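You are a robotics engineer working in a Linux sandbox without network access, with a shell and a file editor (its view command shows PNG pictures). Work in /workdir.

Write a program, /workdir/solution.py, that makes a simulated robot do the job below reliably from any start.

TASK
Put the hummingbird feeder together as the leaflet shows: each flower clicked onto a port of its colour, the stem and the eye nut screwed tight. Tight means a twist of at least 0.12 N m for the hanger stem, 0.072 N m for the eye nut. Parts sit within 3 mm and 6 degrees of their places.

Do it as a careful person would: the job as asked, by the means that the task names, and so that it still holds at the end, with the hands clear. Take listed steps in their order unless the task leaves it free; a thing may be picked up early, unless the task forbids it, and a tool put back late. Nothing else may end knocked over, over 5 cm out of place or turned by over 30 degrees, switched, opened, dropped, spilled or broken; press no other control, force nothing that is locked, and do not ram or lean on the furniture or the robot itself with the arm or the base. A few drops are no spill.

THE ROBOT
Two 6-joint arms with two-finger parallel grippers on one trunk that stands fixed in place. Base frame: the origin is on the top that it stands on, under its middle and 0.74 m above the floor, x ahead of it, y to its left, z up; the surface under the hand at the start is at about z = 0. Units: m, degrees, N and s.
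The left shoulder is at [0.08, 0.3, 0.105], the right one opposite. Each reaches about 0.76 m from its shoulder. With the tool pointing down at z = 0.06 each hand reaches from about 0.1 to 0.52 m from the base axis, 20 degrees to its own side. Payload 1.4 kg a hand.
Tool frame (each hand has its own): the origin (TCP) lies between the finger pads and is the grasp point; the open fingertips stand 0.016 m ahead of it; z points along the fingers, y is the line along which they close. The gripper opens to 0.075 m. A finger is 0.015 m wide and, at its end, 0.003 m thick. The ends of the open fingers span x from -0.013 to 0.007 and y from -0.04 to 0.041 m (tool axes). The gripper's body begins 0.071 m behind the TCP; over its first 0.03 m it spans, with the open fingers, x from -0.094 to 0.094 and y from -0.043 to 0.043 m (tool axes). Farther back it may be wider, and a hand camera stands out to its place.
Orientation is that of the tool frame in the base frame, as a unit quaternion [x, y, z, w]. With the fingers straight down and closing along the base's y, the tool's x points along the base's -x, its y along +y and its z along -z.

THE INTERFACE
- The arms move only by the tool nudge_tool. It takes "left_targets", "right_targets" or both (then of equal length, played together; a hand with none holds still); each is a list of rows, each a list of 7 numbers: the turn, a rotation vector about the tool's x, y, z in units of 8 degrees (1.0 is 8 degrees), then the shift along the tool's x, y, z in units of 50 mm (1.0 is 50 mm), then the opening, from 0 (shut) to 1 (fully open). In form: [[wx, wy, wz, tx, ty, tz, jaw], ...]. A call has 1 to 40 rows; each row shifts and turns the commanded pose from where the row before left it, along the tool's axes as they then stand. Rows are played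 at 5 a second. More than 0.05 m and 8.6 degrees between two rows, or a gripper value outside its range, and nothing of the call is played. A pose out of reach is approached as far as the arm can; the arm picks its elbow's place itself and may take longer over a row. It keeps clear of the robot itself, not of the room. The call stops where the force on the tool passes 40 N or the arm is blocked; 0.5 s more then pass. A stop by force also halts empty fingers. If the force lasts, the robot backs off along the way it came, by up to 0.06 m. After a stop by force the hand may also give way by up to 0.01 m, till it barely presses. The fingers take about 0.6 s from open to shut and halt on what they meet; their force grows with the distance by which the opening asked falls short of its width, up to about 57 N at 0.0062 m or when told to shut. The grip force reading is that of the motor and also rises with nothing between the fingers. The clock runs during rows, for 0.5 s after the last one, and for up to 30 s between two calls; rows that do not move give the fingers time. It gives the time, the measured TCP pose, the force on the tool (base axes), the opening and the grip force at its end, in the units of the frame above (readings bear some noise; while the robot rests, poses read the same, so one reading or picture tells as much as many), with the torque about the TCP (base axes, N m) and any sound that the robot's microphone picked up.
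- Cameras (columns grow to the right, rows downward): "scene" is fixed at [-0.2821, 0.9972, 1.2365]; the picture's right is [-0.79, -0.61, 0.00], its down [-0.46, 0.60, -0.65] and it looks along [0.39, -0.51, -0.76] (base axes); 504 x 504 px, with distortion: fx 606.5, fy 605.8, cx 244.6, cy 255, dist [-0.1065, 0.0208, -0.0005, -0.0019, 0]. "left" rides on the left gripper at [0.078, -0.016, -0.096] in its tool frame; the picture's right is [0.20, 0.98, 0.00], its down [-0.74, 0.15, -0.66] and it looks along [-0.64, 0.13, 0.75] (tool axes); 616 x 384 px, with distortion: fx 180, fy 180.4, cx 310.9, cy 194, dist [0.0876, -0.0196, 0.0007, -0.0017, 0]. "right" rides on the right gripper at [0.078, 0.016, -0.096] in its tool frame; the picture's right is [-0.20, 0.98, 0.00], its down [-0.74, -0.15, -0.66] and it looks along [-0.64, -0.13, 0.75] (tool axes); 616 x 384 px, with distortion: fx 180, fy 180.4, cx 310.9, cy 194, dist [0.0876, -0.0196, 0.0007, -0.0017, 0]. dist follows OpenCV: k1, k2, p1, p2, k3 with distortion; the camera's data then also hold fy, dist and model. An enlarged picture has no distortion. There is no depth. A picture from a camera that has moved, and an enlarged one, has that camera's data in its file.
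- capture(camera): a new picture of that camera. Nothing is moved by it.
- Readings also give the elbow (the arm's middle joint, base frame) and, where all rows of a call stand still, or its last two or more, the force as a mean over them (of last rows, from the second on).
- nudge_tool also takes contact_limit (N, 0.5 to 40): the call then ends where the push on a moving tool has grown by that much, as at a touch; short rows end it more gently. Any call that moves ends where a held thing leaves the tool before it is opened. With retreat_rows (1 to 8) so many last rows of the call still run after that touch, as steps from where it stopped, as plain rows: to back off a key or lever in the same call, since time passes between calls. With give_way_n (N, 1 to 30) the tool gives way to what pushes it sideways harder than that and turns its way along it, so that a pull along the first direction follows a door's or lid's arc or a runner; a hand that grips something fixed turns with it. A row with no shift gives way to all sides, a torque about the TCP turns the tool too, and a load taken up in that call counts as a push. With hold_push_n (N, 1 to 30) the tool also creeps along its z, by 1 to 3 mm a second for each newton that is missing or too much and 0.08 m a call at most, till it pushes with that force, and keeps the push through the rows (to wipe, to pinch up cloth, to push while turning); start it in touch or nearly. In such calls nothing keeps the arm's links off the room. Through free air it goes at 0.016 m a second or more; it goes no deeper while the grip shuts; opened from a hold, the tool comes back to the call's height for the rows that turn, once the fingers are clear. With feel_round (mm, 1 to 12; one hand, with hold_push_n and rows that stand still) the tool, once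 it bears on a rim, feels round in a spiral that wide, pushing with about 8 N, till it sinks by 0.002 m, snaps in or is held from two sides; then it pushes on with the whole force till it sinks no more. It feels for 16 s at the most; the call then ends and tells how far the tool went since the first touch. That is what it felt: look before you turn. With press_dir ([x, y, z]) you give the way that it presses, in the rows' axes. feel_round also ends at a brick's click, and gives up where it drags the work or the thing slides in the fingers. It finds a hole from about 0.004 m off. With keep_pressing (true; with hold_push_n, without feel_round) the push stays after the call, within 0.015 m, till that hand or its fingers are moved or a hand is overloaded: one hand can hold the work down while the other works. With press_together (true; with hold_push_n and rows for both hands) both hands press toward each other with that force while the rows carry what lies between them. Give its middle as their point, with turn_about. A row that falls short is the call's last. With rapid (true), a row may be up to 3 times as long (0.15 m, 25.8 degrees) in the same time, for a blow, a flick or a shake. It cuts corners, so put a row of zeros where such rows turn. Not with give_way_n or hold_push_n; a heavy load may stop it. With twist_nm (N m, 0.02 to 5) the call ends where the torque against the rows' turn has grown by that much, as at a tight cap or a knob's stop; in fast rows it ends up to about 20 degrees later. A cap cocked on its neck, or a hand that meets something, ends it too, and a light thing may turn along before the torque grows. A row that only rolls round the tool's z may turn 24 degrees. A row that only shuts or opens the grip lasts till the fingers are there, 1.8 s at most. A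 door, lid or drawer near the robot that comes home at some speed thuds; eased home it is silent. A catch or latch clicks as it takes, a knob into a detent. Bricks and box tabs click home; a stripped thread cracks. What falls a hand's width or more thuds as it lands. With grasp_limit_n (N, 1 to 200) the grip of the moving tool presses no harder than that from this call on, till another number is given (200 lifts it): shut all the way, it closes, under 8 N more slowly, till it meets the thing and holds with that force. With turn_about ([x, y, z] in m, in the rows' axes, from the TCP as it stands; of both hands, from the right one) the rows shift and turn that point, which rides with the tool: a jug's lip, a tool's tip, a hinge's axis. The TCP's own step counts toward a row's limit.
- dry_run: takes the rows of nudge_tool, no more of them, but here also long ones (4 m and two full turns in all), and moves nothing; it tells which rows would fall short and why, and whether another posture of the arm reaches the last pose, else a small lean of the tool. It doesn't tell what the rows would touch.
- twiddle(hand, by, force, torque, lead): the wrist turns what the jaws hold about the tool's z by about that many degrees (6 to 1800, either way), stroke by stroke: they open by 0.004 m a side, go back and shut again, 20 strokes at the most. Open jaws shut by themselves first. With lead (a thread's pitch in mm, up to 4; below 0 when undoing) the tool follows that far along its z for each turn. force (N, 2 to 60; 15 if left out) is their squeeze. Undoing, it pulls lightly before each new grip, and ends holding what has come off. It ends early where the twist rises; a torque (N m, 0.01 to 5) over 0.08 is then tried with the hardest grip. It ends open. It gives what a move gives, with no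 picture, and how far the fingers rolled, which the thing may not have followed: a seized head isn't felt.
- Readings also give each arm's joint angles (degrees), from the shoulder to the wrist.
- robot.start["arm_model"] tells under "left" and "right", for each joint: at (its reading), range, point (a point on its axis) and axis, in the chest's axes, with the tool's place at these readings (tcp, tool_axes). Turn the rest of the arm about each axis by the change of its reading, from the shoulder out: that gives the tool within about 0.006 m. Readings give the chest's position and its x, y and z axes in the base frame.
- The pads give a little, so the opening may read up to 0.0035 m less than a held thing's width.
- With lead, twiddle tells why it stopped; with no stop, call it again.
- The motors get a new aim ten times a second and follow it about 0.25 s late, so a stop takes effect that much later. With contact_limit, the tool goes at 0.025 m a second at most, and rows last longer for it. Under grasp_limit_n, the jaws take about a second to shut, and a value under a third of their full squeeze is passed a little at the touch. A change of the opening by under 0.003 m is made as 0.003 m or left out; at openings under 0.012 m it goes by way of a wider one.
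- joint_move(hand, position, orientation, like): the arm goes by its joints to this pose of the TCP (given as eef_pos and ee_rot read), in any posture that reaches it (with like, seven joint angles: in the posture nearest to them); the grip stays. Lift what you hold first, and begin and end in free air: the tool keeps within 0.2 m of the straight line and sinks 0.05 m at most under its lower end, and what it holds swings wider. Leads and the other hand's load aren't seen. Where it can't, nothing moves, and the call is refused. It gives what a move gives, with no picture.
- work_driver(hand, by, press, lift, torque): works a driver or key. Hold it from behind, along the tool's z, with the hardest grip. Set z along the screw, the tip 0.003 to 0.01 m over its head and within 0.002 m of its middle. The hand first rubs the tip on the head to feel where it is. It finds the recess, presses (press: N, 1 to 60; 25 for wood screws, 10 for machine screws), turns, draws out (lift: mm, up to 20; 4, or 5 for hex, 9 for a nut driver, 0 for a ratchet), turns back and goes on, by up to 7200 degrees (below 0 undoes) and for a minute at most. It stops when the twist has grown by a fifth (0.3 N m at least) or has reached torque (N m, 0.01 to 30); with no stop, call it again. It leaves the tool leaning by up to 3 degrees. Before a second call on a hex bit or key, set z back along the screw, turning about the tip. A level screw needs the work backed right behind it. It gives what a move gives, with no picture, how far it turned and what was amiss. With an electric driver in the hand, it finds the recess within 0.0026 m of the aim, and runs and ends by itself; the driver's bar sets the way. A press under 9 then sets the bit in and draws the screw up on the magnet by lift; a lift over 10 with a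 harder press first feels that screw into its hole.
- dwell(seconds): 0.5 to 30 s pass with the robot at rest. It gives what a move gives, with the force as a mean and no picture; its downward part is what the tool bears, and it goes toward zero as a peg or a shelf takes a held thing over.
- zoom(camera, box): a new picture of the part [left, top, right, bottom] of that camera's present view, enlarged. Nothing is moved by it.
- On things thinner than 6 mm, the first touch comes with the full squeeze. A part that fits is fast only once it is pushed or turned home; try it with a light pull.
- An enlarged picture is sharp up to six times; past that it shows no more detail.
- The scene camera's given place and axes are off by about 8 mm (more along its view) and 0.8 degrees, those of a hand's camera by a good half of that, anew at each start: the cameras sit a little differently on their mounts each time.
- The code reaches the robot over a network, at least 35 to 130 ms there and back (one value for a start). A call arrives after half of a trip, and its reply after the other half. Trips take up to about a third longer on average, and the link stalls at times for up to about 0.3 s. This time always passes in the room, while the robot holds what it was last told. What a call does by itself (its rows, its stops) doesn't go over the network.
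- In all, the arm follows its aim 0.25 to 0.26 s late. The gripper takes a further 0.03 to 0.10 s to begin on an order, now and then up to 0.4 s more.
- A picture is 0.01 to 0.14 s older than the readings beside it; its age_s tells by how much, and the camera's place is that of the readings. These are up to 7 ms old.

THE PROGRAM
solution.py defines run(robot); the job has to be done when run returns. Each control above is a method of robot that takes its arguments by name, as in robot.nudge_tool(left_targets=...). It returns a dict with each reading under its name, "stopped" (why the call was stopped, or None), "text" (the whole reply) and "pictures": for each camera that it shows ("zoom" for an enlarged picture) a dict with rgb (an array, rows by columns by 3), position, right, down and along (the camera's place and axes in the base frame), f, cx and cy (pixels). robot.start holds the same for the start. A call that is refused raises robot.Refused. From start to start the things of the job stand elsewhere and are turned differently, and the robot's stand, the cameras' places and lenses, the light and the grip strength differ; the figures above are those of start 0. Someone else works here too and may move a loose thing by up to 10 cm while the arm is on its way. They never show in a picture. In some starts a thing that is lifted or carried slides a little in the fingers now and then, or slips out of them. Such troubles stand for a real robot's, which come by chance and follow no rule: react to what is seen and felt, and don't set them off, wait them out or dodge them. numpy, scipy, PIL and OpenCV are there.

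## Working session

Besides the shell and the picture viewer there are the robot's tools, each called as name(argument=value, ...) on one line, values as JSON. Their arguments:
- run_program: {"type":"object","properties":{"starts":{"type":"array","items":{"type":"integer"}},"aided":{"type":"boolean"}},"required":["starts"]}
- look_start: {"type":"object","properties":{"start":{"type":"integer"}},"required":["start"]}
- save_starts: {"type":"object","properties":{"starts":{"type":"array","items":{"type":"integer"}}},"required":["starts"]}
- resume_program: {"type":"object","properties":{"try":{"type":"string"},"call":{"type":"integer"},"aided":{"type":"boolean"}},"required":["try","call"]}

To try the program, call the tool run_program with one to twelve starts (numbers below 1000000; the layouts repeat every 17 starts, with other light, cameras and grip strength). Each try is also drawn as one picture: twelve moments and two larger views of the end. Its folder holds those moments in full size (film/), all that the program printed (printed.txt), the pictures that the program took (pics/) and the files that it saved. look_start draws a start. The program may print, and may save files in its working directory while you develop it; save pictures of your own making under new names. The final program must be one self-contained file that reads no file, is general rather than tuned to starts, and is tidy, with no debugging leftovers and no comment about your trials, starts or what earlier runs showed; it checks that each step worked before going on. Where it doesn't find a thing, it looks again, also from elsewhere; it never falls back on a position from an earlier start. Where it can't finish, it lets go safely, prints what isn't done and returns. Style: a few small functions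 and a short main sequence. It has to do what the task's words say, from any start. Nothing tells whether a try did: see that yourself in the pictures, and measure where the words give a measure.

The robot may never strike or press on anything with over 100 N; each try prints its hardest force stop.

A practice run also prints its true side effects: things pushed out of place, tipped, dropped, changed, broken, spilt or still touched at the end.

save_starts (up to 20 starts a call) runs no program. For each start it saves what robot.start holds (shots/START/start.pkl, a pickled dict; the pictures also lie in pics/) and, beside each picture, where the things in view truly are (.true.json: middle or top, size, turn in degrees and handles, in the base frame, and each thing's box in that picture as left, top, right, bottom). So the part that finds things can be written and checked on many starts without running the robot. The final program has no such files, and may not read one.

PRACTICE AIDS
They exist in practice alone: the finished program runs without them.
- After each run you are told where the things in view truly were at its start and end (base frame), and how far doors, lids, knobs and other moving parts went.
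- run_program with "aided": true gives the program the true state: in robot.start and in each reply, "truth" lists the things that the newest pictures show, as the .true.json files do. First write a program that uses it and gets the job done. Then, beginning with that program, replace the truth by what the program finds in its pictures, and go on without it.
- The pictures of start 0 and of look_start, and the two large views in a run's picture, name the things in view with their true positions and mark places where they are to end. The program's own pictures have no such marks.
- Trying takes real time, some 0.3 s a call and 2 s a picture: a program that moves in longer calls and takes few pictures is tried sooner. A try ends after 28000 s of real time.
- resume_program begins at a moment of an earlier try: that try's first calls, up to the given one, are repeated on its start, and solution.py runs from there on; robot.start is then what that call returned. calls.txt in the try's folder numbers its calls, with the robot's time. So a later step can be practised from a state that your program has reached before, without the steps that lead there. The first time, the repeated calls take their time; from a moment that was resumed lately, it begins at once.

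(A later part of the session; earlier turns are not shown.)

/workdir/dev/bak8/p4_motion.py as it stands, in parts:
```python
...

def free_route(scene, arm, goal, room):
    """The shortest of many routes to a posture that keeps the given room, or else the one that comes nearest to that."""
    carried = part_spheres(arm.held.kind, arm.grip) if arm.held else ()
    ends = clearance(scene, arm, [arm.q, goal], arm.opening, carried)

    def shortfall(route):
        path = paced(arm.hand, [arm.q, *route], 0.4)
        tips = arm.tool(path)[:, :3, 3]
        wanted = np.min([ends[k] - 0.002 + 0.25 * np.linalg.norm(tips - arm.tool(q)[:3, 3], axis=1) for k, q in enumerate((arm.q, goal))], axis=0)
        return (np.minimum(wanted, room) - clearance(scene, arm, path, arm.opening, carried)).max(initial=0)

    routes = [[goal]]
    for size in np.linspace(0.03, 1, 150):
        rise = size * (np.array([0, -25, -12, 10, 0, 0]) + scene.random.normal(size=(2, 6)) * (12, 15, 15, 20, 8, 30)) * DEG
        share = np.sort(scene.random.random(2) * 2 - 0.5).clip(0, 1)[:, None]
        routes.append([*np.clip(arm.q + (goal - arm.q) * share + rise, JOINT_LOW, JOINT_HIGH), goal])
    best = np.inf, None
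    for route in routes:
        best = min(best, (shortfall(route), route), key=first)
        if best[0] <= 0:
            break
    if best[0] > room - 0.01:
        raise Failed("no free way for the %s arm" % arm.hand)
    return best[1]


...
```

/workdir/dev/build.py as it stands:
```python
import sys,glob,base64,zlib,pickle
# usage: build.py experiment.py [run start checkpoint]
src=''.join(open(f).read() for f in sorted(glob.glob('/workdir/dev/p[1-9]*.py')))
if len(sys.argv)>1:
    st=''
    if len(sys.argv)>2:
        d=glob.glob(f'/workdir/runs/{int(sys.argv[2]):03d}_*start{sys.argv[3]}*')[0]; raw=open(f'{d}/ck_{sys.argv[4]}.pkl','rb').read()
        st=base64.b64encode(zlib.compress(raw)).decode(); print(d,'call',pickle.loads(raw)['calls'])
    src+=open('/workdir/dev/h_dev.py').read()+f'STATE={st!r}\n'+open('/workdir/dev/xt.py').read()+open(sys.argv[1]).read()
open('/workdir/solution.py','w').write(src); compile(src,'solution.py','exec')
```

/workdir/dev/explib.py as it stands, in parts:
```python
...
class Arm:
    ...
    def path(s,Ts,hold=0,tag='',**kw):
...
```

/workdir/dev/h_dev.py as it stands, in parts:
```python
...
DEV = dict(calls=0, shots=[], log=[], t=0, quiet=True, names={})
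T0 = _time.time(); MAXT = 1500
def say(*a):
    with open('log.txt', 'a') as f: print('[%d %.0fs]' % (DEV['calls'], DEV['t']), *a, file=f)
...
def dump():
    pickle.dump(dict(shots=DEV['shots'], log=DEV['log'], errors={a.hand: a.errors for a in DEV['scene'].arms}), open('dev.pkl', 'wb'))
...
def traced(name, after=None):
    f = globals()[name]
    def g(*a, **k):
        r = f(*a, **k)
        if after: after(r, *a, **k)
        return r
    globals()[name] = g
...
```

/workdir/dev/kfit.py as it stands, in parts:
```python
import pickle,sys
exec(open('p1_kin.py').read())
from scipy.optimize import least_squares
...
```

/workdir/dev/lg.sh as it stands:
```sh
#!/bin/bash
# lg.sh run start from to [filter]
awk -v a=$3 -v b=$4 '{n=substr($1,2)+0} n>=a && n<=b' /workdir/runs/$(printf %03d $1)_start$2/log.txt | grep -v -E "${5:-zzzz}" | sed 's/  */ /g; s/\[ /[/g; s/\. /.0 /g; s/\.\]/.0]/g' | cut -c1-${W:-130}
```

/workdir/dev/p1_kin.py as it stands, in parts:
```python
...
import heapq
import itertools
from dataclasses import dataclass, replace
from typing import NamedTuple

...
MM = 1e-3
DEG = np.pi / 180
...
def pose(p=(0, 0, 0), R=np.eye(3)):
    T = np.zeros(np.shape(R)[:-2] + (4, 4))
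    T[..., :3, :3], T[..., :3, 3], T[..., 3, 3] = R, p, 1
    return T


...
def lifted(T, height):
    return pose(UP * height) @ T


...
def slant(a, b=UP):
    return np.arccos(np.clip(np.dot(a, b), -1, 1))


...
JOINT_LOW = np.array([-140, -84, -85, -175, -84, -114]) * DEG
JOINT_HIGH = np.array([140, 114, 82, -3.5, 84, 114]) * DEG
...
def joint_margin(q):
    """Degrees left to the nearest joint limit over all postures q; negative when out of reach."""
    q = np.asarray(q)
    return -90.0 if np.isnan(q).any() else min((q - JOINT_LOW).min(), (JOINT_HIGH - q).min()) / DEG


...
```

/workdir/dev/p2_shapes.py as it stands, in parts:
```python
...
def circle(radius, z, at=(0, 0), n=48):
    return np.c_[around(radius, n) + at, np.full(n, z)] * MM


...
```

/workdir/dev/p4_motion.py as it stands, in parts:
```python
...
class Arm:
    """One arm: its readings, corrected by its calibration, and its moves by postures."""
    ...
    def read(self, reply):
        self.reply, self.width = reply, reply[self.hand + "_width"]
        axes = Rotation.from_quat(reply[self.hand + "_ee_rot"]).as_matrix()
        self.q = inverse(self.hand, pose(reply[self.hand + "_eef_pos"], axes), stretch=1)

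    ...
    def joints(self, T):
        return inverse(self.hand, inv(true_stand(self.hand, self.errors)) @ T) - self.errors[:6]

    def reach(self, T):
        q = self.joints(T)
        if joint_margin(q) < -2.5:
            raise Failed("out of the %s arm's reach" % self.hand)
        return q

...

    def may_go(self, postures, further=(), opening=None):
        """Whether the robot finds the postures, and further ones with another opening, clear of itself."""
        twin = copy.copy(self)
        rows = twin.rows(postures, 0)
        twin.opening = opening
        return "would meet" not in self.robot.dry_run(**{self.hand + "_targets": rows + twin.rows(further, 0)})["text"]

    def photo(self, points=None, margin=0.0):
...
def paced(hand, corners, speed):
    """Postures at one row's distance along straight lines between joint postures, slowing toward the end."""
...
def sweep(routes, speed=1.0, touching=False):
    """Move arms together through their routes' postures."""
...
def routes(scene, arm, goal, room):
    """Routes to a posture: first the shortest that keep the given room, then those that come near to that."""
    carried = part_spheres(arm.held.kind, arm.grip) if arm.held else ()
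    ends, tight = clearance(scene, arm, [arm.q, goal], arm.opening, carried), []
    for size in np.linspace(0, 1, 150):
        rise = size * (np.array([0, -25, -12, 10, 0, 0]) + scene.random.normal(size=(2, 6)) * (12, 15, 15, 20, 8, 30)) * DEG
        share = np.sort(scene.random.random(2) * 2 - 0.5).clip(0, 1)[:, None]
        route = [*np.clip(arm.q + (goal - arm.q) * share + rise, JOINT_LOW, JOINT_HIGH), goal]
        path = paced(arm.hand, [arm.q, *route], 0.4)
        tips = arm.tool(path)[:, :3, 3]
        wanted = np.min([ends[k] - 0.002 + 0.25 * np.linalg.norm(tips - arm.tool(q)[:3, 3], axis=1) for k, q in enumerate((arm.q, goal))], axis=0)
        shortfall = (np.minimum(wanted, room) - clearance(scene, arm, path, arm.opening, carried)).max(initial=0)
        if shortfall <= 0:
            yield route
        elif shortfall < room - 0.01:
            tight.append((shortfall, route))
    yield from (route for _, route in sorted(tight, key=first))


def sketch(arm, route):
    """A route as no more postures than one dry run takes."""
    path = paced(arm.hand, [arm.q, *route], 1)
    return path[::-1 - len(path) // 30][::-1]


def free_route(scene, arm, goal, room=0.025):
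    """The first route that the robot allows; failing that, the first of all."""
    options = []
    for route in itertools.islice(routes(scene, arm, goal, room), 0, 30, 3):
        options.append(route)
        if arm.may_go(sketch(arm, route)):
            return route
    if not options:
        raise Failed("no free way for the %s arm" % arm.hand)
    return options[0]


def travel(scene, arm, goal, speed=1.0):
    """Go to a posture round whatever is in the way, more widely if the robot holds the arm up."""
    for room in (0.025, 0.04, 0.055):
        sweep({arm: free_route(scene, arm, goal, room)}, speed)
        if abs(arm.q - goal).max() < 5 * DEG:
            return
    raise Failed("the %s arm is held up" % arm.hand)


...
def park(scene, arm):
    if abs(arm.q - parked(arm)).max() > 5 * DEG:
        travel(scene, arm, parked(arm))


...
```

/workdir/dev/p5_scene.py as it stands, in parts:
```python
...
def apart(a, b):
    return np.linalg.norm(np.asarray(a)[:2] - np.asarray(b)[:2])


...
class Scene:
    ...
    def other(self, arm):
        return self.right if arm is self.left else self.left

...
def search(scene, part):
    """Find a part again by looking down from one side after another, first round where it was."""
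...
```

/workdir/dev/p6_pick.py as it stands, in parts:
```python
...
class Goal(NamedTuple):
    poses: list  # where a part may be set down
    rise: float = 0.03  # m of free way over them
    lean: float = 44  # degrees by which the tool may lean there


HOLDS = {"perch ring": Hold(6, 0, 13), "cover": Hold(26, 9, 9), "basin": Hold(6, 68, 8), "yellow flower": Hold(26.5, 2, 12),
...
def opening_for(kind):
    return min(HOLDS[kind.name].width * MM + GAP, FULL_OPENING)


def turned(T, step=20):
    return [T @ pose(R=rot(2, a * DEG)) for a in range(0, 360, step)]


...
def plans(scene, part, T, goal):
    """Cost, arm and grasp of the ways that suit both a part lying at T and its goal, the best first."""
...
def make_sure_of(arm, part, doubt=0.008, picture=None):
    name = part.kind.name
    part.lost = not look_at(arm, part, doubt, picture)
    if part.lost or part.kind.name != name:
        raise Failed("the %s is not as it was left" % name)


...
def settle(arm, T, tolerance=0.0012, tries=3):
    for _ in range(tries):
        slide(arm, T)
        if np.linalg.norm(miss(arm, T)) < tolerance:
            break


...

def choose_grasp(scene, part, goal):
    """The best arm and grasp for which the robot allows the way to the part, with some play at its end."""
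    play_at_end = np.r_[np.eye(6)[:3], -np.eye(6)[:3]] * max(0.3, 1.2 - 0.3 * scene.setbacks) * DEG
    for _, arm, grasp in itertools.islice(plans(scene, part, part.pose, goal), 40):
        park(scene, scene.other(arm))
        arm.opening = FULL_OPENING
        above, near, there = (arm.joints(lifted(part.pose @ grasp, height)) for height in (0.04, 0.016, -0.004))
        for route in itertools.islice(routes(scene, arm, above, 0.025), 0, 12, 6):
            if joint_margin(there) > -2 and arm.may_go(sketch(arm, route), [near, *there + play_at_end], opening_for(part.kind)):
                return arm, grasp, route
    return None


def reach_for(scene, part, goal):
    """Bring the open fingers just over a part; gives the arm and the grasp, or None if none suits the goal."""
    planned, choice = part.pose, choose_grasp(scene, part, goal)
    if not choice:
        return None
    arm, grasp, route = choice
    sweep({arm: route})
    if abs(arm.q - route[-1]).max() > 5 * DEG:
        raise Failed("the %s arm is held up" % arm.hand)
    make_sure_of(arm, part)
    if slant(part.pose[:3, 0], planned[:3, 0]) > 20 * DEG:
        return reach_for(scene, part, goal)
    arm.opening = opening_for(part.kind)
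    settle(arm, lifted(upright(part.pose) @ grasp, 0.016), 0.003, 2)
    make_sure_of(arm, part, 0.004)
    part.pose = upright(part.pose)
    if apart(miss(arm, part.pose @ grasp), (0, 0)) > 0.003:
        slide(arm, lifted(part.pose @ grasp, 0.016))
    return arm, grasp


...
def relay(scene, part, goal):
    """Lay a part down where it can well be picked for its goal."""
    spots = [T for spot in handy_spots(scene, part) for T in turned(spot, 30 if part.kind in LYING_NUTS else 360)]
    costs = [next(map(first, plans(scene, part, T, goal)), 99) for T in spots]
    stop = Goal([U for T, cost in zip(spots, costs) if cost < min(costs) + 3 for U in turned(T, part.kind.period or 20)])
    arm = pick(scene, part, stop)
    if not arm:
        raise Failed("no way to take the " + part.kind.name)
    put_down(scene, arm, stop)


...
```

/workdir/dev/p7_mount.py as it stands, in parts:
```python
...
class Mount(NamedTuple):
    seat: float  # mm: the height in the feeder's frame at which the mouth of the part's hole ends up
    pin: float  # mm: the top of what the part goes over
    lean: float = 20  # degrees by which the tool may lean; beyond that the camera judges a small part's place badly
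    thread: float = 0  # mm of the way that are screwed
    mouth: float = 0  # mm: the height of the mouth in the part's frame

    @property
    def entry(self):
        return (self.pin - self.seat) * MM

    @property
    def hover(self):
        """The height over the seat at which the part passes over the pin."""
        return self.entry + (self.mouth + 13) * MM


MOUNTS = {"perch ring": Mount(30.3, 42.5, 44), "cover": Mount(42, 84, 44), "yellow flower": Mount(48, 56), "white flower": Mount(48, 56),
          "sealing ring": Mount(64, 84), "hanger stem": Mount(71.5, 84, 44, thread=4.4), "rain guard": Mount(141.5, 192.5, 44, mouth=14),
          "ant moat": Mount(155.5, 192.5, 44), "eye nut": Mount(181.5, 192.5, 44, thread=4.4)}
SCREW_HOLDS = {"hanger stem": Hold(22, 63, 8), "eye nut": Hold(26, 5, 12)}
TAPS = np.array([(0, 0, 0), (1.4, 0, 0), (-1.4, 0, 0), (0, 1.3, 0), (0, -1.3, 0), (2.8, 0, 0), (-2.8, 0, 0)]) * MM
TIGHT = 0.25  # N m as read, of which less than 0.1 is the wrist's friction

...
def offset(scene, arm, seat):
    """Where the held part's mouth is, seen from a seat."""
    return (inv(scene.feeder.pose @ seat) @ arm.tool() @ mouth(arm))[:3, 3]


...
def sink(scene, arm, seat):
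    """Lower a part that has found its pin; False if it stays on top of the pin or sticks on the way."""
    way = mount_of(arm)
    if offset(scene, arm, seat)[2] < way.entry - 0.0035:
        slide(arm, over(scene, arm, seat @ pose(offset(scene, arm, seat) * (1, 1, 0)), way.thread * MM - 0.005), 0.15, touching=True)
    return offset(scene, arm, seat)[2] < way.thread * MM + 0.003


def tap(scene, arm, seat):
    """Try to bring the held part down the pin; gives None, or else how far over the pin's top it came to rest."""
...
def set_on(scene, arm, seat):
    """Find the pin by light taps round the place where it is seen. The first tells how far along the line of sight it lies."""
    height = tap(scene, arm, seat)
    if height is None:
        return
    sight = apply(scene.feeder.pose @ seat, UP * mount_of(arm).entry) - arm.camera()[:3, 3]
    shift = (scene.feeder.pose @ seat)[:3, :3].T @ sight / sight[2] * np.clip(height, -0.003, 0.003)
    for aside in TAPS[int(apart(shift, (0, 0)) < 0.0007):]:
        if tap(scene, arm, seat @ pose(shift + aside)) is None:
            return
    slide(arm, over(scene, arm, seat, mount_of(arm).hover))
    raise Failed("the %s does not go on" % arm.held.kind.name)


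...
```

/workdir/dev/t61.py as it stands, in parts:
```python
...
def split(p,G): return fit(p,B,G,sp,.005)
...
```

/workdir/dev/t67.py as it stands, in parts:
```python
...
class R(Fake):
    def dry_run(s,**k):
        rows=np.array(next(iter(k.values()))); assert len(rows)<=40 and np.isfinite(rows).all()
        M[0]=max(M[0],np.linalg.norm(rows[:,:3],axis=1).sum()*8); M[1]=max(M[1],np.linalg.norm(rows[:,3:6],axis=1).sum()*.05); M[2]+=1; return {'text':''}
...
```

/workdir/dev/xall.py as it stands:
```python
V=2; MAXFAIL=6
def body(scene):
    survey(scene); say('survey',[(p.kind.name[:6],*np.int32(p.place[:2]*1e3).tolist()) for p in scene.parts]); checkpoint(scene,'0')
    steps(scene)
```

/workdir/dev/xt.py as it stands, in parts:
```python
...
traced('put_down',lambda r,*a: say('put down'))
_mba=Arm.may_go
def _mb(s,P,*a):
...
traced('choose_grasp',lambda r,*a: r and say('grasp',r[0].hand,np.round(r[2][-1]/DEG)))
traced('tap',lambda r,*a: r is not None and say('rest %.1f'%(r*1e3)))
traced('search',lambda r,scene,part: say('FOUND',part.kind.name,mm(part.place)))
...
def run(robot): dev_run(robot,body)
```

View /tmp/a.png

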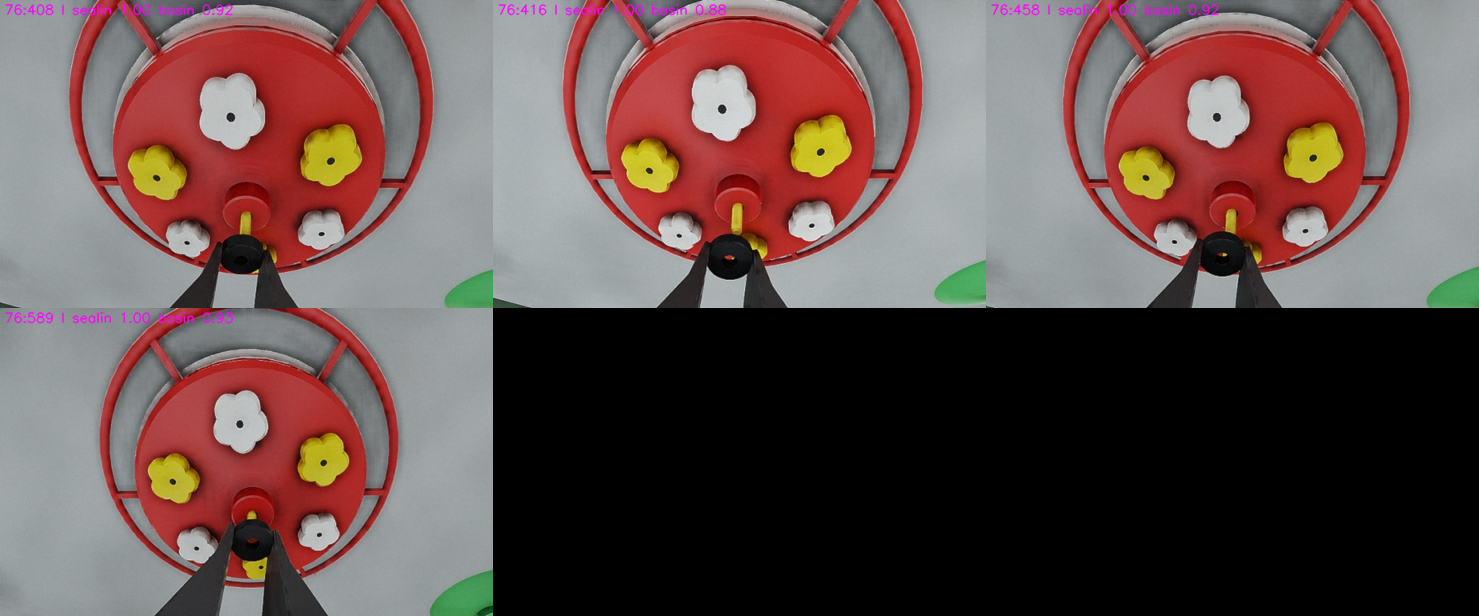

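```bash
cd /workdir/dev; cat > t70.py <<'E'
import glob,re,sys,os,pickle,numpy as np
num=lambda t:[float(v) for v in re.findall(r'-?\d+\.?\d*',t)]
ENTRY={'perch':12.2,'cover':42,'yellow':8,'white':8,'sealing':20,'hanger':12.5,'rain':51,'ant':37,'eye':11}
R=[]
for d in sorted(glob.glob('/workdir/runs/02[3-7]_start*')):
    if not os.path.exists(d+'/log.txt'): continue
    s=d.split('start')[1]; cur=[]
    for l in open(d+'/log.txt'):
        x=l.split('] ',1)[-1]
        if x.startswith('picked'): kind=x.split()[1]; cur=[]
        if x.startswith('bring'): lean=float(x.split('lean ')[1].split()[0]); q=num(x)[:6]
        if x.startswith('aligned'): a=num(x)[:3]
        if x.startswith('tap'): cur.append([*a,*num(x)[:3],np.nan])
        if x.startswith('slid ') and cur: cur[-1][-1]=num(x)[2]
        if (x.startswith('CK') or x.startswith('FAILED')) and cur:
            R.append((d[-11:],kind,lean,q,np.array(cur),x[:2]=='CK')); cur=[]
pickle.dump(R,open('taps.pkl','wb'))
for k in ENTRY:
    S=[r for r in R if r[1]==k]; 
    print(k,len(S),'first ok %.2f'%np.mean([len(r[4])==1 for r in S]),'stuck',[(r[0],t[-1]) for r in S for t in r[4] if t[-1]>3+4.4*(k in('hanger','eye'))])
    for r in S:
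        if len(r[4])>1 and r[5]: t=r[4]; print('   ',r[0],'lean %2.0f pitch %3.0f'%(r[2],sum(r[3][1:4])),'h %.1f'%(t[0,5]-ENTRY[k]),'n',len(t),'ok at %.1f,%.1f > %.1f,%.1f'%(*t[-1,:2],*t[-1,3:5]))
E
python3 t70.py
```

```text
perch 36 first ok 0.97 stuck []
    023_start24 lean  1 pitch   0 h -3.2 n 2 ok at -0.6,0.5 > -0.8,1.4
cover 41 first ok 0.78 stuck [('023_start24', np.float64(5.1)), ('023_start24', np.float64(3.1)), ('026_start65', np.float64(5.8)), ('026_start65', np.float64(5.5)), ('026_start65', np.float64(4.7)), ('026_start65', np.float64(4.3))]
    023_start24 lean  1 pitch  -2 h 6.3 n 12 ok at 0.8,2.5 > -0.9,1.7
    026_start65 lean  8 pitch  -6 h -6.5 n 2 ok at 0.7,-0.2 > 0.4,-0.3
    027_start83 lean  1 pitch   0 h -0.1 n 2 ok at 1.2,0.3 > 0.3,0.3
yellow 108 first ok 0.78 stuck []
    023_start18 lean  1 pitch   0 h 2.5 n 12 ok at 0.8,2.5 > 0.4,2.5
    023_start19 lean  1 pitch   1 h 0.8 n 2 ok at -0.6,0.5 > -1.2,1.1
    023_start19 lean  1 pitch   0 h 0.1 n 5 ok at -1.6,-0.3 > -0.7,0.8
    023_start20 lean  0 pitch   0 h 1.8 n 7 ok at -0.5,1.9 > -0.9,1.5
    023_start20 lean  1 pitch   0 h 2.2 n 7 ok at -0.5,1.9 > -1.3,2.4
    023_start20 lean  1 pitch  -2 h 1.5 n 8 ok at -1.0,-1.9 > -1.8,-2.4
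    023_start24 lean  1 pitch  -3 h 1.8 n 8 ok at -1.0,-1.9 > -1.0,-2.6
    023_start25 lean  0 pitch  -2 h 0.3 n 7 ok at -0.5,1.9 > -0.8,1.6
    027_start72 lean 17 pitch -16 h -0.3 n 3 ok at -1.4,0.2 > -1.2,0.3
    027_start72 lean 16 pitch -15 h -0.8 n 8 ok at -1.8,-0.2 > -1.4,-0.4
    027_start78 lean  0 pitch   0 h -0.1 n 3 ok at -1.1,0.1 > -1.0,-0.0
    027_start82 lean  1 pitch   2 h -0.1 n 3 ok at -1.8,-0.2 > -1.8,0.4
white 89 first ok 0.83 stuck []
    023_start18 lean 15 pitch -15 h 0.9 n 10 ok at -2.2,0.9 > -2.2,1.1
    023_start18 lean  2 pitch   1 h 0.3 n 2 ok at -0.6,0.5 > 0.3,1.0
    023_start19 lean  2 pitch   5 h 2.3 n 2 ok at -0.6,0.5 > -1.3,1.6
    023_start19 lean 23 pitch -23 h -1.6 n 2 ok at -0.6,0.5 > -0.7,0.6
    023_start20 lean  1 pitch   0 h 1.5 n 5 ok at -1.6,-0.3 > -1.7,0.4
    026_start51 lean  8 pitch  -7 h -1.6 n 2 ok at 1.0,0.4 > 0.4,-0.1
    027_start73 lean 16 pitch -18 h -0.5 n 3 ok at -1.5,-0.4 > -0.9,0.6
    027_start74 lean 16 pitch -20 h -2.6 n 2 ok at 2.5,0.6 > 2.4,0.6
    027_start75 lean  1 pitch  -5 h -0.7 n 3 ok at -0.7,0.2 > -1.0,0.2
    027_start78 lean  8 pitch  -9 h 0.1 n 3 ok at -1.0,0.1 > -1.4,0.1
sealing 26 first ok 0.42 stuck [('023_start30', np.float64(15.3)), ('027_start76', np.float64(9.6)), ('027_start76', np.float64(9.6)), ('027_start76', np.float64(7.7)), ('027_start76', np.float64(3.7)), ('027_start76', np.float64(3.6))]
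    023_start28 lean  1 pitch  -1 h 1.9 n 2 ok at -0.6,0.5 > -1.1,1.4
    023_start30 lean  0 pitch  -1 h -3.8 n 2 ok at -0.6,0.5 > -0.4,0.5
    026_start36 lean  7 pitch  -4 h -0.3 n 2 ok at 1.0,-0.4 > 0.7,0.4
    026_start51 lean  0 pitch   1 h -1.1 n 2 ok at 0.7,-0.4 > 1.7,0.8
    026_start52 lean  1 pitch   1 h -2.0 n 2 ok at 1.8,0.4 > 1.8,0.1
    026_start54 lean 15 pitch -11 h -2.3 n 6 ok at 2.8,-0.1 > 2.8,0.3
    026_start55 lean  1 pitch  -4 h -1.5 n 2 ok at 1.2,-0.7 > 0.4,0.4
    026_start56 lean 14 pitch -14 h -1.8 n 6 ok at 3.4,0.2 > 3.4,0.2
    026_start59 lean 15 pitch -16 h -1.3 n 6 ok at 2.1,-0.2 > 2.5,-0.0
    026_start66 lean  1 pitch   1 h -1.0 n 2 ok at 2.2,0.7 > 1.4,0.0
    027_start70 lean  1 pitch   5 h -0.1 n 2 ok at 1.1,-0.1 > 1.1,-0.6
    027_start78 lean  6 pitch  -3 h -0.1 n 2 ok at 1.5,-0.1 > 2.2,0.2
    027_start84 lean  1 pitch  -2 h -0.9 n 2 ok at 1.9,0.5 > 1.4,0.1
hanger 25 first ok 0.68 stuck []
    023_start30 lean  8 pitch  -9 h -1.5 n 3 ok at 0.1,-1.1 > -0.9,-1.2
    026_start54 lean 14 pitch -10 h 1.4 n 3 ok at -0.6,-0.4 > -0.4,-0.4
    026_start55 lean  8 pitch -12 h 0.6 n 3 ok at -2.2,-0.1 > -2.5,0.3
    027_start72 lean  8 pitch -11 h -1.7 n 2 ok at 0.9,0.4 > 1.4,-0.8
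    027_start73 lean  8 pitch  -8 h -1.9 n 3 ok at 3.1,-0.0 > 2.4,0.8
    027_start74 lean  7 pitch -10 h -1.1 n 2 ok at 2.1,0.2 > 2.1,-0.1
    027_start84 lean  7 pitch -11 h -0.4 n 2 ok at 1.7,0.2 > 1.2,0.2
rain 23 first ok 0.70 stuck []
    026_start51 lean 24 pitch -24 h 0.3 n 2 ok at 1.8,0.6 > 1.2,0.4
    026_start52 lean 24 pitch -23 h -2.0 n 2 ok at 0.8,0.3 > 2.3,0.2
    026_start64 lean 33 pitch -35 h -0.7 n 2 ok at 1.0,0.2 > 2.3,-0.1
    027_start71 lean 34 pitch -34 h -2.1 n 8 ok at 0.8,-0.6 > 0.8,-0.1
    027_start74 lean 32 pitch -28 h -1.2 n 4 ok at 1.4,0.2 > -0.6,-0.3
    027_start78 lean 32 pitch -28 h -1.2 n 8 ok at -0.4,0.2 > -1.2,0.1
    027_start83 lean 24 pitch -24 h -0.7 n 2 ok at 1.2,0.3 > 1.2,-0.4
ant 23 first ok 0.91 stuck []
    026_start51 lean 25 pitch -25 h -0.2 n 4 ok at -0.6,1.3 > 1.0,0.8
    027_start76 lean 25 pitch -26 h 0.3 n 2 ok at 1.1,0.5 > 0.1,-0.2
eye 20 first ok 0.60 stuck []
    026_start51 lean 23 pitch -21 h 1.0 n 3 ok at -1.1,0.3 > -0.4,-0.9
    026_start52 lean 23 pitch -22 h 0.8 n 3 ok at -1.0,-0.8 > -1.1,-0.2
    027_start70 lean 23 pitch -19 h 0.5 n 3 ok at -1.9,0.2 > 0.3,0.6
    027_start71 lean 23 pitch -19 h 1.2 n 2 ok at -1.7,-0.4 > -1.3,-0.1
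    027_start72 lean 33 pitch -31 h 0.4 n 4 ok at -2.5,0.0 > -1.6,0.3
    027_start75 lean 24 pitch -24 h 2.1 n 2 ok at -2.4,0.3 > -1.7,0.9
    027_start76 lean 22 pitch -23 h 2.4 n 2 ok at -3.3,-0.6 > -2.5,-0.5
    027_start78 lean 23 pitch -20 h 1.2 n 3 ok at -0.4,-0.6 > -1.4,0.2
```

```bash
cd /workdir/dev; python3 - <<'E'
import numpy as np
S=np.mgrid[-4.5:4.6:0.25,-3:3.1:0.25].reshape(2,-1).T
near=lambda p,s: np.exp(-.5*(((S-p)/s)**2).sum(1))
for pr,lk,sup,w in [((1.6,1.1),2,.85,.9),((1.9,1.1),2.2,.9,.9),((2,1.2),2.2,.9,1)]:
  print(pr,lk,sup,w)
  for sh in (0.05,1,2,3.5,5):
    o=near((0,0),pr)*near((sh,.1*sh),lk); p=np.zeros(2); L=[]
    for k in range(10):
        o*=1-sup*near(p,w); p=S[o.argmax()]; L.append('%.1f,%.1f'%tuple(p))
    print(' ',sh,' | '.join(L))
E
```

```text
(1.6, 1.1) 2 0.85 0.9
  0.05 1.2,0.0 | -1.2,0.0 | 0.0,1.2 | 0.0,-1.2 | 1.5,1.0 | -1.5,-1.0 | 1.5,-1.0 | -1.5,1.0 | 2.5,0.0 | -2.5,0.0
  1 1.2,0.0 | -1.0,0.2 | 0.8,1.2 | 0.5,-1.2 | 2.2,-0.2 | -1.0,-1.0 | -0.5,1.2 | 2.0,1.0 | 1.8,-1.2 | -2.0,0.2
  2 1.5,0.0 | 0.8,1.0 | 0.8,-1.0 | 2.5,0.2 | -1.0,0.2 | 2.0,-1.2 | -0.8,-1.0 | 1.8,1.5 | -0.5,1.5 | 3.2,-0.5
  3.5 1.8,0.0 | 1.2,1.0 | 3.0,0.0 | 1.0,-1.0 | 2.5,1.2 | -0.2,1.0 | 2.2,-1.2 | -0.2,-1.0 | 3.8,0.5 | 0.8,1.8
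  5 2.2,0.0 | 1.5,0.8 | 3.5,0.2 | 1.5,-1.0 | 2.5,1.5 | 3.0,-1.0 | 0.5,1.2 | 0.5,-1.0 | 4.0,1.0 | 4.2,-0.8
(1.9, 1.1) 2.2 0.9 0.9
  0.05 1.5,0.0 | -1.5,0.0 | 0.0,1.2 | 0.0,-1.2 | 1.8,1.0 | -1.5,1.0 | 1.5,-1.2 | -1.5,-1.2 | -2.8,0.0 | 2.8,-0.2
  1 1.5,0.0 | -1.2,0.0 | 0.5,1.2 | 0.5,-1.2 | 2.8,0.0 | -1.0,1.2 | -1.0,-1.2 | 2.0,1.2 | 2.0,-1.2 | -2.5,0.0
  2 1.8,0.0 | 0.8,1.0 | 1.0,-1.0 | -1.2,0.0 | 3.0,0.2 | -0.5,-1.2 | 2.0,1.2 | 2.5,-1.2 | -0.8,1.2 | 3.8,-0.5
  3.5 2.0,0.0 | 1.2,1.0 | 3.2,0.0 | 1.2,-1.0 | 2.8,1.2 | -0.2,1.0 | 2.8,-1.2 | -0.2,-1.0 | 4.2,0.2 | -1.5,0.0
  5 2.2,0.0 | 3.5,0.2 | 1.5,1.0 | 1.5,-1.0 | 3.5,-1.0 | 3.0,1.5 | 4.5,0.5 | 0.2,1.2 | 0.5,-1.0 | 2.5,-1.5
(2, 1.2) 2.2 0.9 1
  0.05 1.5,0.0 | -1.5,0.0 | 0.0,1.2 | 0.0,-1.2 | 2.0,1.0 | -1.8,1.2 | 1.8,-1.2 | -1.8,-1.2 | -3.0,0.0 | 3.0,-0.2
  1 1.5,0.0 | -1.2,0.0 | 0.8,1.2 | 0.8,-1.2 | 2.8,0.0 | -1.0,1.2 | -1.0,-1.2 | 2.2,1.5 | 2.2,-1.5 | -2.5,0.0
  2 1.8,0.0 | 1.0,1.2 | 1.0,-1.2 | 3.0,0.2 | -1.2,0.2 | -0.8,-1.2 | 2.5,-1.2 | -0.2,1.5 | 2.5,1.5 | 4.0,-0.5
  3.5 2.0,0.0 | 3.2,0.2 | 1.2,1.2 | 1.2,-1.2 | 3.0,-1.2 | -0.5,1.0 | 2.8,1.5 | -0.2,-1.2 | 4.5,0.0 | -1.5,-0.2
  5 2.5,0.0 | 3.8,0.2 | 1.5,1.0 | 1.5,-1.0 | 3.5,-1.2 | 3.0,1.5 | 0.2,1.2 | 4.5,1.0 | 0.2,-1.2 | 4.5,-0.8
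```

```bash
cd /workdir/dev; python3 - <<'E'
import re
def sub(f,a,b):
    s=open(f).read(); assert s.count(a)==1,(f,a,s.count(a)); open(f,'w').write(s.replace(a,b))
sub('p1_kin.py','import itertools\n','import itertools\nimport re\n')
sub('p4_motion.py','''    def may_go(self, postures, further=(), opening=None):
        """Whether the robot finds the postures, and further ones with another opening, clear of itself."""
        twin = copy.copy(self)
        rows = twin.rows(postures, 0)
        twin.opening = opening
        return "would meet" not in self.robot.dry_run(**{self.hand + "_targets": rows + twin.rows(further, 0)})["text"]
''','''    def allowed(self, postures):
        """How many of the postures, from the first on, the robot would reach without meeting itself."""
        text = self.robot.dry_run(**{self.hand + "_targets": copy.copy(self).rows(postures, 0)})["text"]
        short = re.search(r"fall short: row (\\d+)", text)
        return int(short[1]) - 1 if short else len(postures)
''')
sub('p4_motion.py','''route = [*np.clip(arm.q + (goal - arm.q) * share + rise, JOINT_LOW, JOINT_HIGH), goal]''',
 '''route = [*np.clip(arm.q + (goal - arm.q) * share + rise, JOINT_LOW + 3 * DEG, JOINT_HIGH - 3 * DEG), goal]''')
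sub('p4_motion.py','''def sketch(arm, route):
    """A route as no more postures than one dry run takes."""
    path = paced(arm.hand, [arm.q, *route], 1)
    return path[::-1 - len(path) // 30][::-1]
''','''def sketch(arm, route, most=40):
    """A route as few enough postures for a dry run."""
    path = paced(arm.hand, [arm.q, *route], 1)
    return path[::-1 - len(path) // most][::-1]
''')
sub('p4_motion.py','''def free_route(scene, arm, goal, room=0.025):''','''def free_route(scene, arm, goal, room):''')
sub('p4_motion.py','''        options.append(route)
        if arm.may_go(sketch(arm, route)):
            return route
''','''        options.append(route)
        path = sketch(arm, route)
        if arm.allowed(path) >= len(path) - 1:
            return route
''')
sub('p4_motion.py','''more widely if the robot holds the arm up."""
    for room in (0.025, 0.04, 0.055):
        sweep({arm: free_route(scene, arm, goal, room)}, speed)
''','''more widely and slowly if the robot holds the arm up."""
    for room, pace in ((0.025, 1), (0.04, 0.6), (0.055, 0.4)):
        sweep({arm: free_route(scene, arm, goal, room)}, speed * pace)
''')
sub('p6_pick.py','''    lean: float = 44  # degrees by which the tool may lean there
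''','''    lean: float = 44  # degrees by which the tool may lean there
    leeway: float = 3  # mm that the hand needs, at least, between itself and the robot when it takes the part
''')
s=open('p6_pick.py').read()
a=s.index('def choose_grasp'); b=s.index('    make_sure_of(arm, part)\n    if slant(part.pose')
s=s[:a]+'''def leeway(scene, arm, T):
    """By how many mm, up to 6, the hand may stray from its way down to T before the robot holds it back; below 0 if it is not let there."""
    ways = [arm.joints(pose(spot) @ T) for radius in (0, 3, 6) for height in (40, 16, -4) for spot in circle(radius, height, n=4 if radius else 1)]
    ways = list(itertools.takewhile(lambda q: joint_margin(q) > -5, ways))
    for route in itertools.islice(routes(scene, arm, ways[0], 0.025), 0, 12, 3):
        path = sketch(arm, route, 13)
        reached = arm.allowed([*path, *ways]) - len(path)
        if reached >= -1:
            return np.interp(reached, (0, 3, 15, 27), (-6, 0, 3, 6))
    return -6


def choose_grasp(scene, part, goal):
    """The arm and grasp that suit best, counting against each how little leeway it has; None if none has enough."""
    best, choice = np.inf, None
    for cost, arm, grasp in itertools.islice(plans(scene, part, part.pose, goal), 80):
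        if cost + 1 > best:
            break
        park(scene, scene.other(arm))
        arm.opening = opening_for(part.kind)
        spare = leeway(scene, arm, part.pose @ grasp)
        if spare >= goal.leeway and cost + 2 * (6 - spare) < best:
            best, choice = cost + 2 * (6 - spare), (arm, grasp)
    return choice


def reach_for(scene, part, goal):
    """Bring the open fingers just over a part; gives the arm and the grasp, or None if none suits the goal."""
    planned, choice = part.pose, choose_grasp(scene, part, goal)
    if not choice:
        return None
    arm, grasp = choice
    travel(scene, arm, arm.reach(lifted(part.pose @ grasp, 0.04)))
'''+s[b:]
open('p6_pick.py','w').write(s)
sub('p6_pick.py','''    arm.opening = opening_for(part.kind)
    settle(arm, lifted(upright''','''    settle(arm, lifted(upright''')
sub('p6_pick.py','''for U in turned(T, part.kind.period or 20)])''','''for U in turned(T, part.kind.period or 20)], leeway=-3)''')
sub('p7_mount.py','''TAPS = np.array([(0, 0, 0), (1.4, 0, 0), (-1.4, 0, 0), (0, 1.3, 0), (0, -1.3, 0), (2.8, 0, 0), (-2.8, 0, 0)]) * MM
''','''TAPS = np.mgrid[-4.5:4.6:0.25, -3:3.1:0.25].reshape(2, -1).T * MM  # where a pin may be, from where it is seen
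''')
sub('p7_mount.py','''    """Lower a part that has found its pin; False if it stays on top of the pin or sticks on the way."""''',
'''    """Lower a part that has found its pin; False if it does not come far enough down to be let go."""''')
sub('p7_mount.py','''    return offset(scene, arm, seat)[2] < way.thread * MM + 0.003
''','''    return offset(scene, arm, seat)[2] < max(way.thread * MM + 0.003, way.entry * 0.6)
''')
sub('p7_mount.py','''    """Find the pin by light taps round the place where it is seen. The first tells how far along the line of sight it lies."""
    height''','''    """Find the pin by light taps, each where it is most likely to be. The first tells how far along the line of sight it lies."""
    def near(spot, spread):
        return np.exp(-0.5 * (((TAPS - spot[:2]) / MM / spread) ** 2).sum(1))

    height''')
sub('p7_mount.py','''    for aside in TAPS[int(apart(shift, (0, 0)) < 0.0007):]:
        if tap(scene, arm, seat @ pose(shift + aside)) is None:
''','''    spot = np.zeros(2)
    odds = near(spot, (1.8, 0.9)) * near(shift, 2)
    for _ in range(10):
        odds *= 1 - 0.8 * near(spot, 0.9)
        spot = TAPS[odds.argmax()]
        if tap(scene, arm, seat @ pose([*spot, shift[2]])) is None:
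''')
s=open('xt.py').read()
a=s.index('_mba=Arm.may_go'); b=s.index("traced('tap'")
s=s[:a]+'''_mba=Arm.allowed
def _mb(s,P):
    r=_mba(s,P)
    if r<len(P) and sys._getframe(1).f_code.co_name!='leeway': say('GUARDED',s.hand,r,len(P),np.round(P[-1]/DEG),re.sub(r'row [\\d, ]+ \\(','(',DEV['dry'])[:110])
    return r
Arm.allowed=_mb
import sys
LW=[]
traced('leeway',lambda r,scene,arm,T: LW.append('%s%.0f:%.1f'%(arm.hand[0],slant(-T[:3,2])/DEG,r)))
traced('choose_grasp',lambda r,scene,part,goal: (say('grasp',r and r[0].hand,r and np.round(r[0].joints(part.pose@r[1])/DEG),len(LW),*LW),LW.clear()))
'''+s[b:]
open('xt.py','w').write(s)
E
sed -i 's/MAXFAIL=6/MAXFAIL=12/' xall.py; sed -i 's/MAXT = 1500/MAXT = 2200/' h_dev.py; grep -n "free_route\|may_go" p*.py; cat t67.py; cat x9.py
```

```text
p4_motion.py:247:def free_route(scene, arm, goal, room):
p4_motion.py:263:        sweep({arm: free_route(scene, arm, goal, room)}, speed * pace)
# kinematic mock: exercises the motion code
import dv
from dv import *
src=open('t18.py').read(); exec(src[src.index('NAME='):src.index('def lean')])
class R(Fake):
    def dry_run(s,**k):
        rows=np.array(next(iter(k.values()))); assert len(rows)<=40 and np.isfinite(rows).all()
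        M[0]=max(M[0],np.linalg.norm(rows[:,:3],axis=1).sum()*8); M[1]=max(M[1],np.linalg.norm(rows[:,3:6],axis=1).sum()*.05); M[2]+=1; return {'text':''}
Fake=R; M=[0,0,0]
def fplay(moves,touching=False,push=0.,**o):
    for a,P in moves.items():
        rows=np.array(a.rows(P,push)); assert np.isfinite(rows).all() and len(rows)<=40; a.q=np.array(P[-1])
        if a.opening==0: a.width=a.want*MM
        else: a.width=a.opening
    return {'stopped':None,'text':'snap','left_contact_force':[0,0,9],'right_contact_force':[0,0,9],'left_torque':[0,0,.3],'right_torque':[0,0,.3]}
dv.play=fplay; dv.look_at=lambda *a,**k:True; dv.look_at_held=lambda *a,**k:1; Arm.photo=lambda *a:None; dv.centre_on_pin=lambda *a:0
def tt(arm,part,g): pass
dv.touch_table=tt
_o=dv.opening_for
def of(k): Arm.want=HOLDS[k.name].width; return _o(k)
dv.opening_for=of
for s in map(int,sys.argv[1:]):
    sc=scene_of(s); t0=time.time(); out=[]
    for p in sc.of(NUTS[1]): p.kind=NUTS[-1]
    for st in STEPS:
        if st[0] is mount and not sc.of(st[1]) and not (st[1] is NUT and any(p.kind in NUTS for p in sc.parts)): continue
        try: st[0](sc,*st[1:])
        except Failed as e: out.append('FAILED[%s]'%e)
    print(s,'%.0fs'%(time.time()-t0),M,*out,flush=True)
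V=2; MAXFAIL=0
def body(scene):
    steps(scene,12)
```

```bash
cd /workdir/dev; python3 - <<'E'
def sub(f,a,b):
    s=open(f).read(); assert s.count(a)==1,(f,a,s.count(a)); open(f,'w').write(s.replace(a,b))
sub('p7_mount.py','''    mouth: float = 0  # mm: the height of the mouth in the part's frame
''','''    mouth: float = 0  # mm: the height of the mouth in the part's frame
    fall: float = 3  # mm that it slides on by itself when it is let go
''')
sub('p7_mount.py','''MOUNTS = {"perch ring": Mount(30.3, 42.5, 44), "cover": Mount(42, 84, 44), "yellow flower": Mount(48, 56), "white flower": Mount(48, 56),
          "sealing ring": Mount(64, 84), "hanger stem": Mount(71.5, 84, 44, thread=4.4), "rain guard": Mount(141.5, 192.5, 44, mouth=14),
          "ant moat": Mount(155.5, 192.5, 44), "eye nut": Mount(181.5, 192.5, 44, thread=4.4)}''',
'''MOUNTS = {"perch ring": Mount(30.3, 42.5, 44), "cover": Mount(42, 84, 44, fall=6), "yellow flower": Mount(48, 56), "white flower": Mount(48, 56),
          "sealing ring": Mount(64, 84, fall=12), "hanger stem": Mount(71.5, 84, 44, thread=4.4),
          "rain guard": Mount(141.5, 192.5, 44, mouth=14, fall=8), "ant moat": Mount(155.5, 192.5, 44, fall=8),
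          "eye nut": Mount(181.5, 192.5, 44, thread=4.4)}''')
sub('p7_mount.py','''< max(way.thread * MM + 0.003, way.entry * 0.6)''','''< (way.thread + way.fall) * MM''')
sub('p7_mount.py','''pose([*spot, shift[2]])''','''pose([*spot, max(shift[2], -0.002)])''')
E
python3 build.py; cat dv.py | head -20; timeout 560 python3 t67.py 14 2 7 15
```

```text
import pickle,sys,glob,json,re,time
for _f in sorted(glob.glob('/workdir/dev/p[1-8]*.py')): exec(open(_f).read())
from viz import *
from scipy.optimize import least_squares
np.set_printoptions(precision=2,suppress=True,linewidth=200)
def campose(p): return pose(p['position'],Rotation.from_matrix(np.array([p['right'],p['down'],p['along']]).T).as_matrix())
def draw(pic,items,scale=1,crop=None):
    im=cv2.resize(pic.rgb.astype(np.uint8),None,fx=scale,fy=scale,interpolation=cv2.INTER_CUBIC); U=[]
    for shape,T,*scr in items:
        screen=np.unpackbits(scr[0]).reshape(pic.dark.shape) if scr else pic.screen
        for c,pieces in shape[::-1]:
            P,N,_,screen=outline(pic,pieces,T,screen)
            if not c: continue
            u=(pic.pixels(P)+.5)*scale-.5; U.append(u)
            for v in u: cv2.circle(im,(int(v[0]*16),int(v[1]*16)),8,(0,0,255) if c!='black' else (0,255,255),-1,cv2.LINE_AA,4)
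    if crop:
        c=np.vstack(U).mean(0).astype(int); im=cv2.getRectSubPix(im,crop,(float(c[0]),float(c[1])))
    return im
def truth(s):
    allt=[]
14 8s [np.float64(340.19542064333996), np.float64(1.3835391905855243), 51]
2 7s [np.float64(340.19542064333996), np.float64(1.3835391905855243), 105]
7 8s [np.float64(340.19542064333996), np.float64(1.3835391905855243), 157]
15 7s [np.float64(340.19542064333996), np.float64(1.3835391905855243), 209]
```

```bash
cd /workdir/runs; grep -H -i "slipped" 0*/log.txt | sed 's/log.txt//' | cut -c1-150; grep -l -i "slip" 0*/printed.txt | head; ls -d 02[3-7]_start* | wc -l; grep -h -o "~ nudge_tool .*" 02[67]*/log.txt | sed -E 's/[0-9.]+/#/g' | cut -c1-140 | sort | uniq -c | sort -rn | head
```

```text
023_start17/:[79 121s] FAILED: the perch ring slipped out of the fingers
023_start21/:[694 905s] FAILED: the eye nut slipped out of the fingers
023_start30/:[671 961s] FAILED: the eye nut slipped out of the fingers
026_start62/:[732 873s] FAILED: the cover slipped out of the fingers
026_start65/:[353 436s] FAILED: the basin slipped out of the fingers
027_start74/:[631 803s] FAILED: the lying nut slipped out of the fingers
027_start74/:[725 880s] FAILED: the eye nut slipped out of the fingers
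49
    130 ~ nudge_tool None heard: snap
     48 ~ nudge_tool None right hand out of reach, approached as far as the arm can: row # (row #: the arm would meet the robot's body; short by # m
     12 ~ nudge_tool None left hand out of reach, approached as far as the arm can: row # (row #: the arm would meet the robot's body; short by # m 
      7 ~ nudge_tool stopped in row # (right hand): the arm was blocked (arm near the robot's body); the commanded pose is now the measured one stop
      2 ~ nudge_tool stopped in row # (right hand): the held thing left the tool; the commanded pose is now the measured one stopped in row # (right
      2 ~ nudge_tool stopped in row # (left hand): the held thing left the tool; the commanded pose is now the measured one stopped in row # (left h
      2 ~ nudge_tool stopped in row # (left hand): the arm was blocked (arm near the robot's body); the commanded pose is now the measured one stopp
      2 ~ nudge_tool None right hand out of reach, approached as far as the arm can: row # (row #: the arm can't take that pose from this posture; s
      2 ~ nudge_tool None right hand out of reach, approached as far as the arm can: row # (row #: joint # at its end (# is at the shoulder); short 
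      1 ~ nudge_tool None left hand out of reach, approached as far as the arm can: row # (row #: the arm would meet the other arm; short by # m and
```

```bash
cd /workdir/dev; for a in "23 17 70 100" "23 21 685 700" "23 30 664 675" "26 62 722 740" "26 65 340 360" "27 74 622 640" "27 74 715 735"; do echo "== $a"; W=190 ./lg.sh $a 'creep|look |GUARD|grasp' | head -12; done
```

```text
== 23 17 70 100
[78 119s] held 0.47 width 3.7 [9.1 -100.0 22.4] tilt [-1.0 0.2]
[78 119s] picked perch ring left [298.3 488.9] lean 1
[79 121s] ~ nudge_tool stopped in row 3 (left hand): the held thing left the tool; the commanded pose is now the measured one stopped in row 3 (left hand): the held thing left the tool; the 
[79 121s] FAILED: the perch ring slipped out of the fingers
[80 123s] travel left [43.0 -3.0 10.0 -22.0 1.0 -2.0] lean 17
[81 123s] FOUND perch ring [303.3 480.1 0.8]
[82 125s] travel left [18.0 18.0 10.0 -27.0 1.0 5.0] lean 0
[91 134s] held 0.88 width 4.1 [3.6 101.0 17.6] tilt [-1.2 -0.4]
[91 134s] picked perch ring left [303.2 477.9] lean 1
[92 138s] travel left [-49.0 3.0 24.0 -25.0 -0.0 -7.0] lean 0
[93 138s] held 0.88 width 4.1 [3.7 100.9 17.9] tilt [-0.2 0.3]
[93 138s] bring left [-48.0 2.0 25.0 -26.0 -0.0 -8.0] lean 0 w 4.1
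== 23 21 685 700
[693 902s] held 0.74 width 24.8 [13.6 -0.6 15.6] tilt [-15.2 55.2]
[693 902s] picked eye nut left [53.4 108.6] lean 32
[694 905s] ~ nudge_tool stopped in row 7 (left hand): the held thing left the tool; the commanded pose is now the measured one stopped in row 7 (left hand): the held thing left the tool; the
[694 905s] FAILED: the eye nut slipped out of the fingers
[695 907s] travel left [-94.0 -26.0 22.0 -17.0 -0.0 -2.0] lean 16
[697 910s] travel left [-84.0 -7.0 7.0 -5.0 -1.0 49.0] lean 1
[699 913s] travel left [-82.0 -18.0 16.0 -9.0 -16.0 -73.0] lean 16
== 23 30 664 675
[668 949s] held 0.59 width 24.5 [14.1 -1.1 16.4] tilt [-57.1 -4.7]
[668 949s] picked eye nut left [352.3 299.3] lean 23
[669 955s] travel left [-25.0 -3.0 25.0 -33.0 -67.0 95.0] lean 64
[670 955s] held 0.38 width 24.5 [15.0 -1.2 15.9] tilt [-3.4 -1.7]
[670 955s] FAILED: the basin is not where it was
[671 961s] ~ nudge_tool stopped in row 24 (left hand): the held thing left the tool; the commanded pose is now the measured one heard: thud | stopped in row 24 (left hand): the held thing le
[671 961s] FAILED: the eye nut slipped out of the fingers
[672 964s] travel left [45.0 -10.0 8.0 -10.0 0.0 0.0] lean 13
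[673 967s] travel right [60.0 -27.0 5.0 -27.0 2.0 0.0] lean 48
[675 970s] travel right [32.0 -12.0 -8.0 -12.0 41.0 48.0] lean 47
== 26 62 722 740
[722 860s] held 0.98 width 26.9 [-1.4 0.2 24.4] tilt [1.4 1.1]
[726 865s] held 0.98 width 27.5 [-1.3 1.0 23.7] tilt [1.5 -3.3]
[729 868s] held 0.97 width 27.5 [-1.3 1.0 23.6] tilt [1.4 -0.0 ]
[731 871s] aligned [-2.3 0.3 52.6] tilt [3.3 0.3] F [1.9, -3.6, 17.6]
[732 873s] ~ nudge_tool stopped in row 6 (right hand): the held thing left the tool; the commanded pose is now the measured one stopped in row 6 (right hand): the held thing left the tool; t
[732 873s] FAILED: the cover slipped out of the fingers
[733 876s] travel right [25.0 0.0 0.0 -6.0 0.0 -90.0] lean 2
[735 882s] travel right [50.0 0.0 0.0 -6.0 0.0 90.0] lean 1
[737 884s] travel right [75.0 0.0 0.0 -6.0 0.0 90.0] lean 0
[739 889s] travel right [50.0 0.0 0.0 -6.0 0.0 -90.0] lean 0
== 26 65 340 360
[340 420s] tap [0.4 -0.3 35.2] tilt [0.2 -0.1] F [0.3, 0.3, 0.7]
[341 422s] slid [-0.9 0.6 2.5] tilt [0.3 0.1] F [0.9, -1.2, 9.2]
[344 426s] CK 2 mount cover real 877 cpu 30
[346 428s] travel left [-7.0 -9.0 23.0 -13.0 0.0 -1.0] lean 0
[352 434s] picked basin left [242.4 281.3] lean 0
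[353 436s] ~ nudge_tool stopped in row 5 (left hand): the held thing left the tool; the commanded pose is now the measured one stopped in row 5 (left hand): the held thing left the tool; the
[353 436s] FAILED: the basin slipped out of the fingers
[354 438s] travel left [-25.0 0.0 0.0 -6.0 0.0 0.0] lean 8
[355 438s] FOUND basin [257.1 242.2 0.0 ]
[357 440s] travel left [-20.0 -5.0 20.0 -13.0 0.0 -15.0] lean 0
== 27 74 622 640
[629 800s] held 0.98 width 39.4 [-1.0 -5.3 19.5] tilt [-0.2 -0.5]
[629 800s] picked lying nut left [46.6 133.2] lean 8
[631 803s] ~ nudge_tool stopped in row 6 (left hand): the held thing left the tool; the commanded pose is now the measured one stopped in row 6 (left hand): the held thing left the tool; the
[631 803s] FAILED: the lying nut slipped out of the fingers
[633 805s] travel left [-75.0 0.0 0.0 -6.0 0.0 0.0] lean 4
[636 808s] travel left [-50.0 0.0 0.0 -6.0 0.0 0.0] lean 4
[639 812s] travel left [45.0 -10.0 8.0 -10.0 0.0 0.0] lean 10
== 27 74 715 735
[720 875s] felt [340.0 -297.5 1.3] 12.0
[724 878s] held 0.89 width 24.7 [2.4 -0.2 18.0 ] tilt [-0.3 0.2]
[725 880s] ~ nudge_tool stopped in row 5 (right hand): the held thing left the tool; the commanded pose is now the measured one stopped in row 5 (right hand): the held thing left the tool; t
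[725 880s] FAILED: the eye nut slipped out of the fingers
[727 882s] travel right [0.0 0.0 0.0 -6.0 0.0 0.0] lean 9
[728 882s] FOUND tipped nut [308.6 -318.5 -0.0 ]
```

```bash
cd /workdir/dev; python3 build.py xall.py
```

```text
(no output)
```

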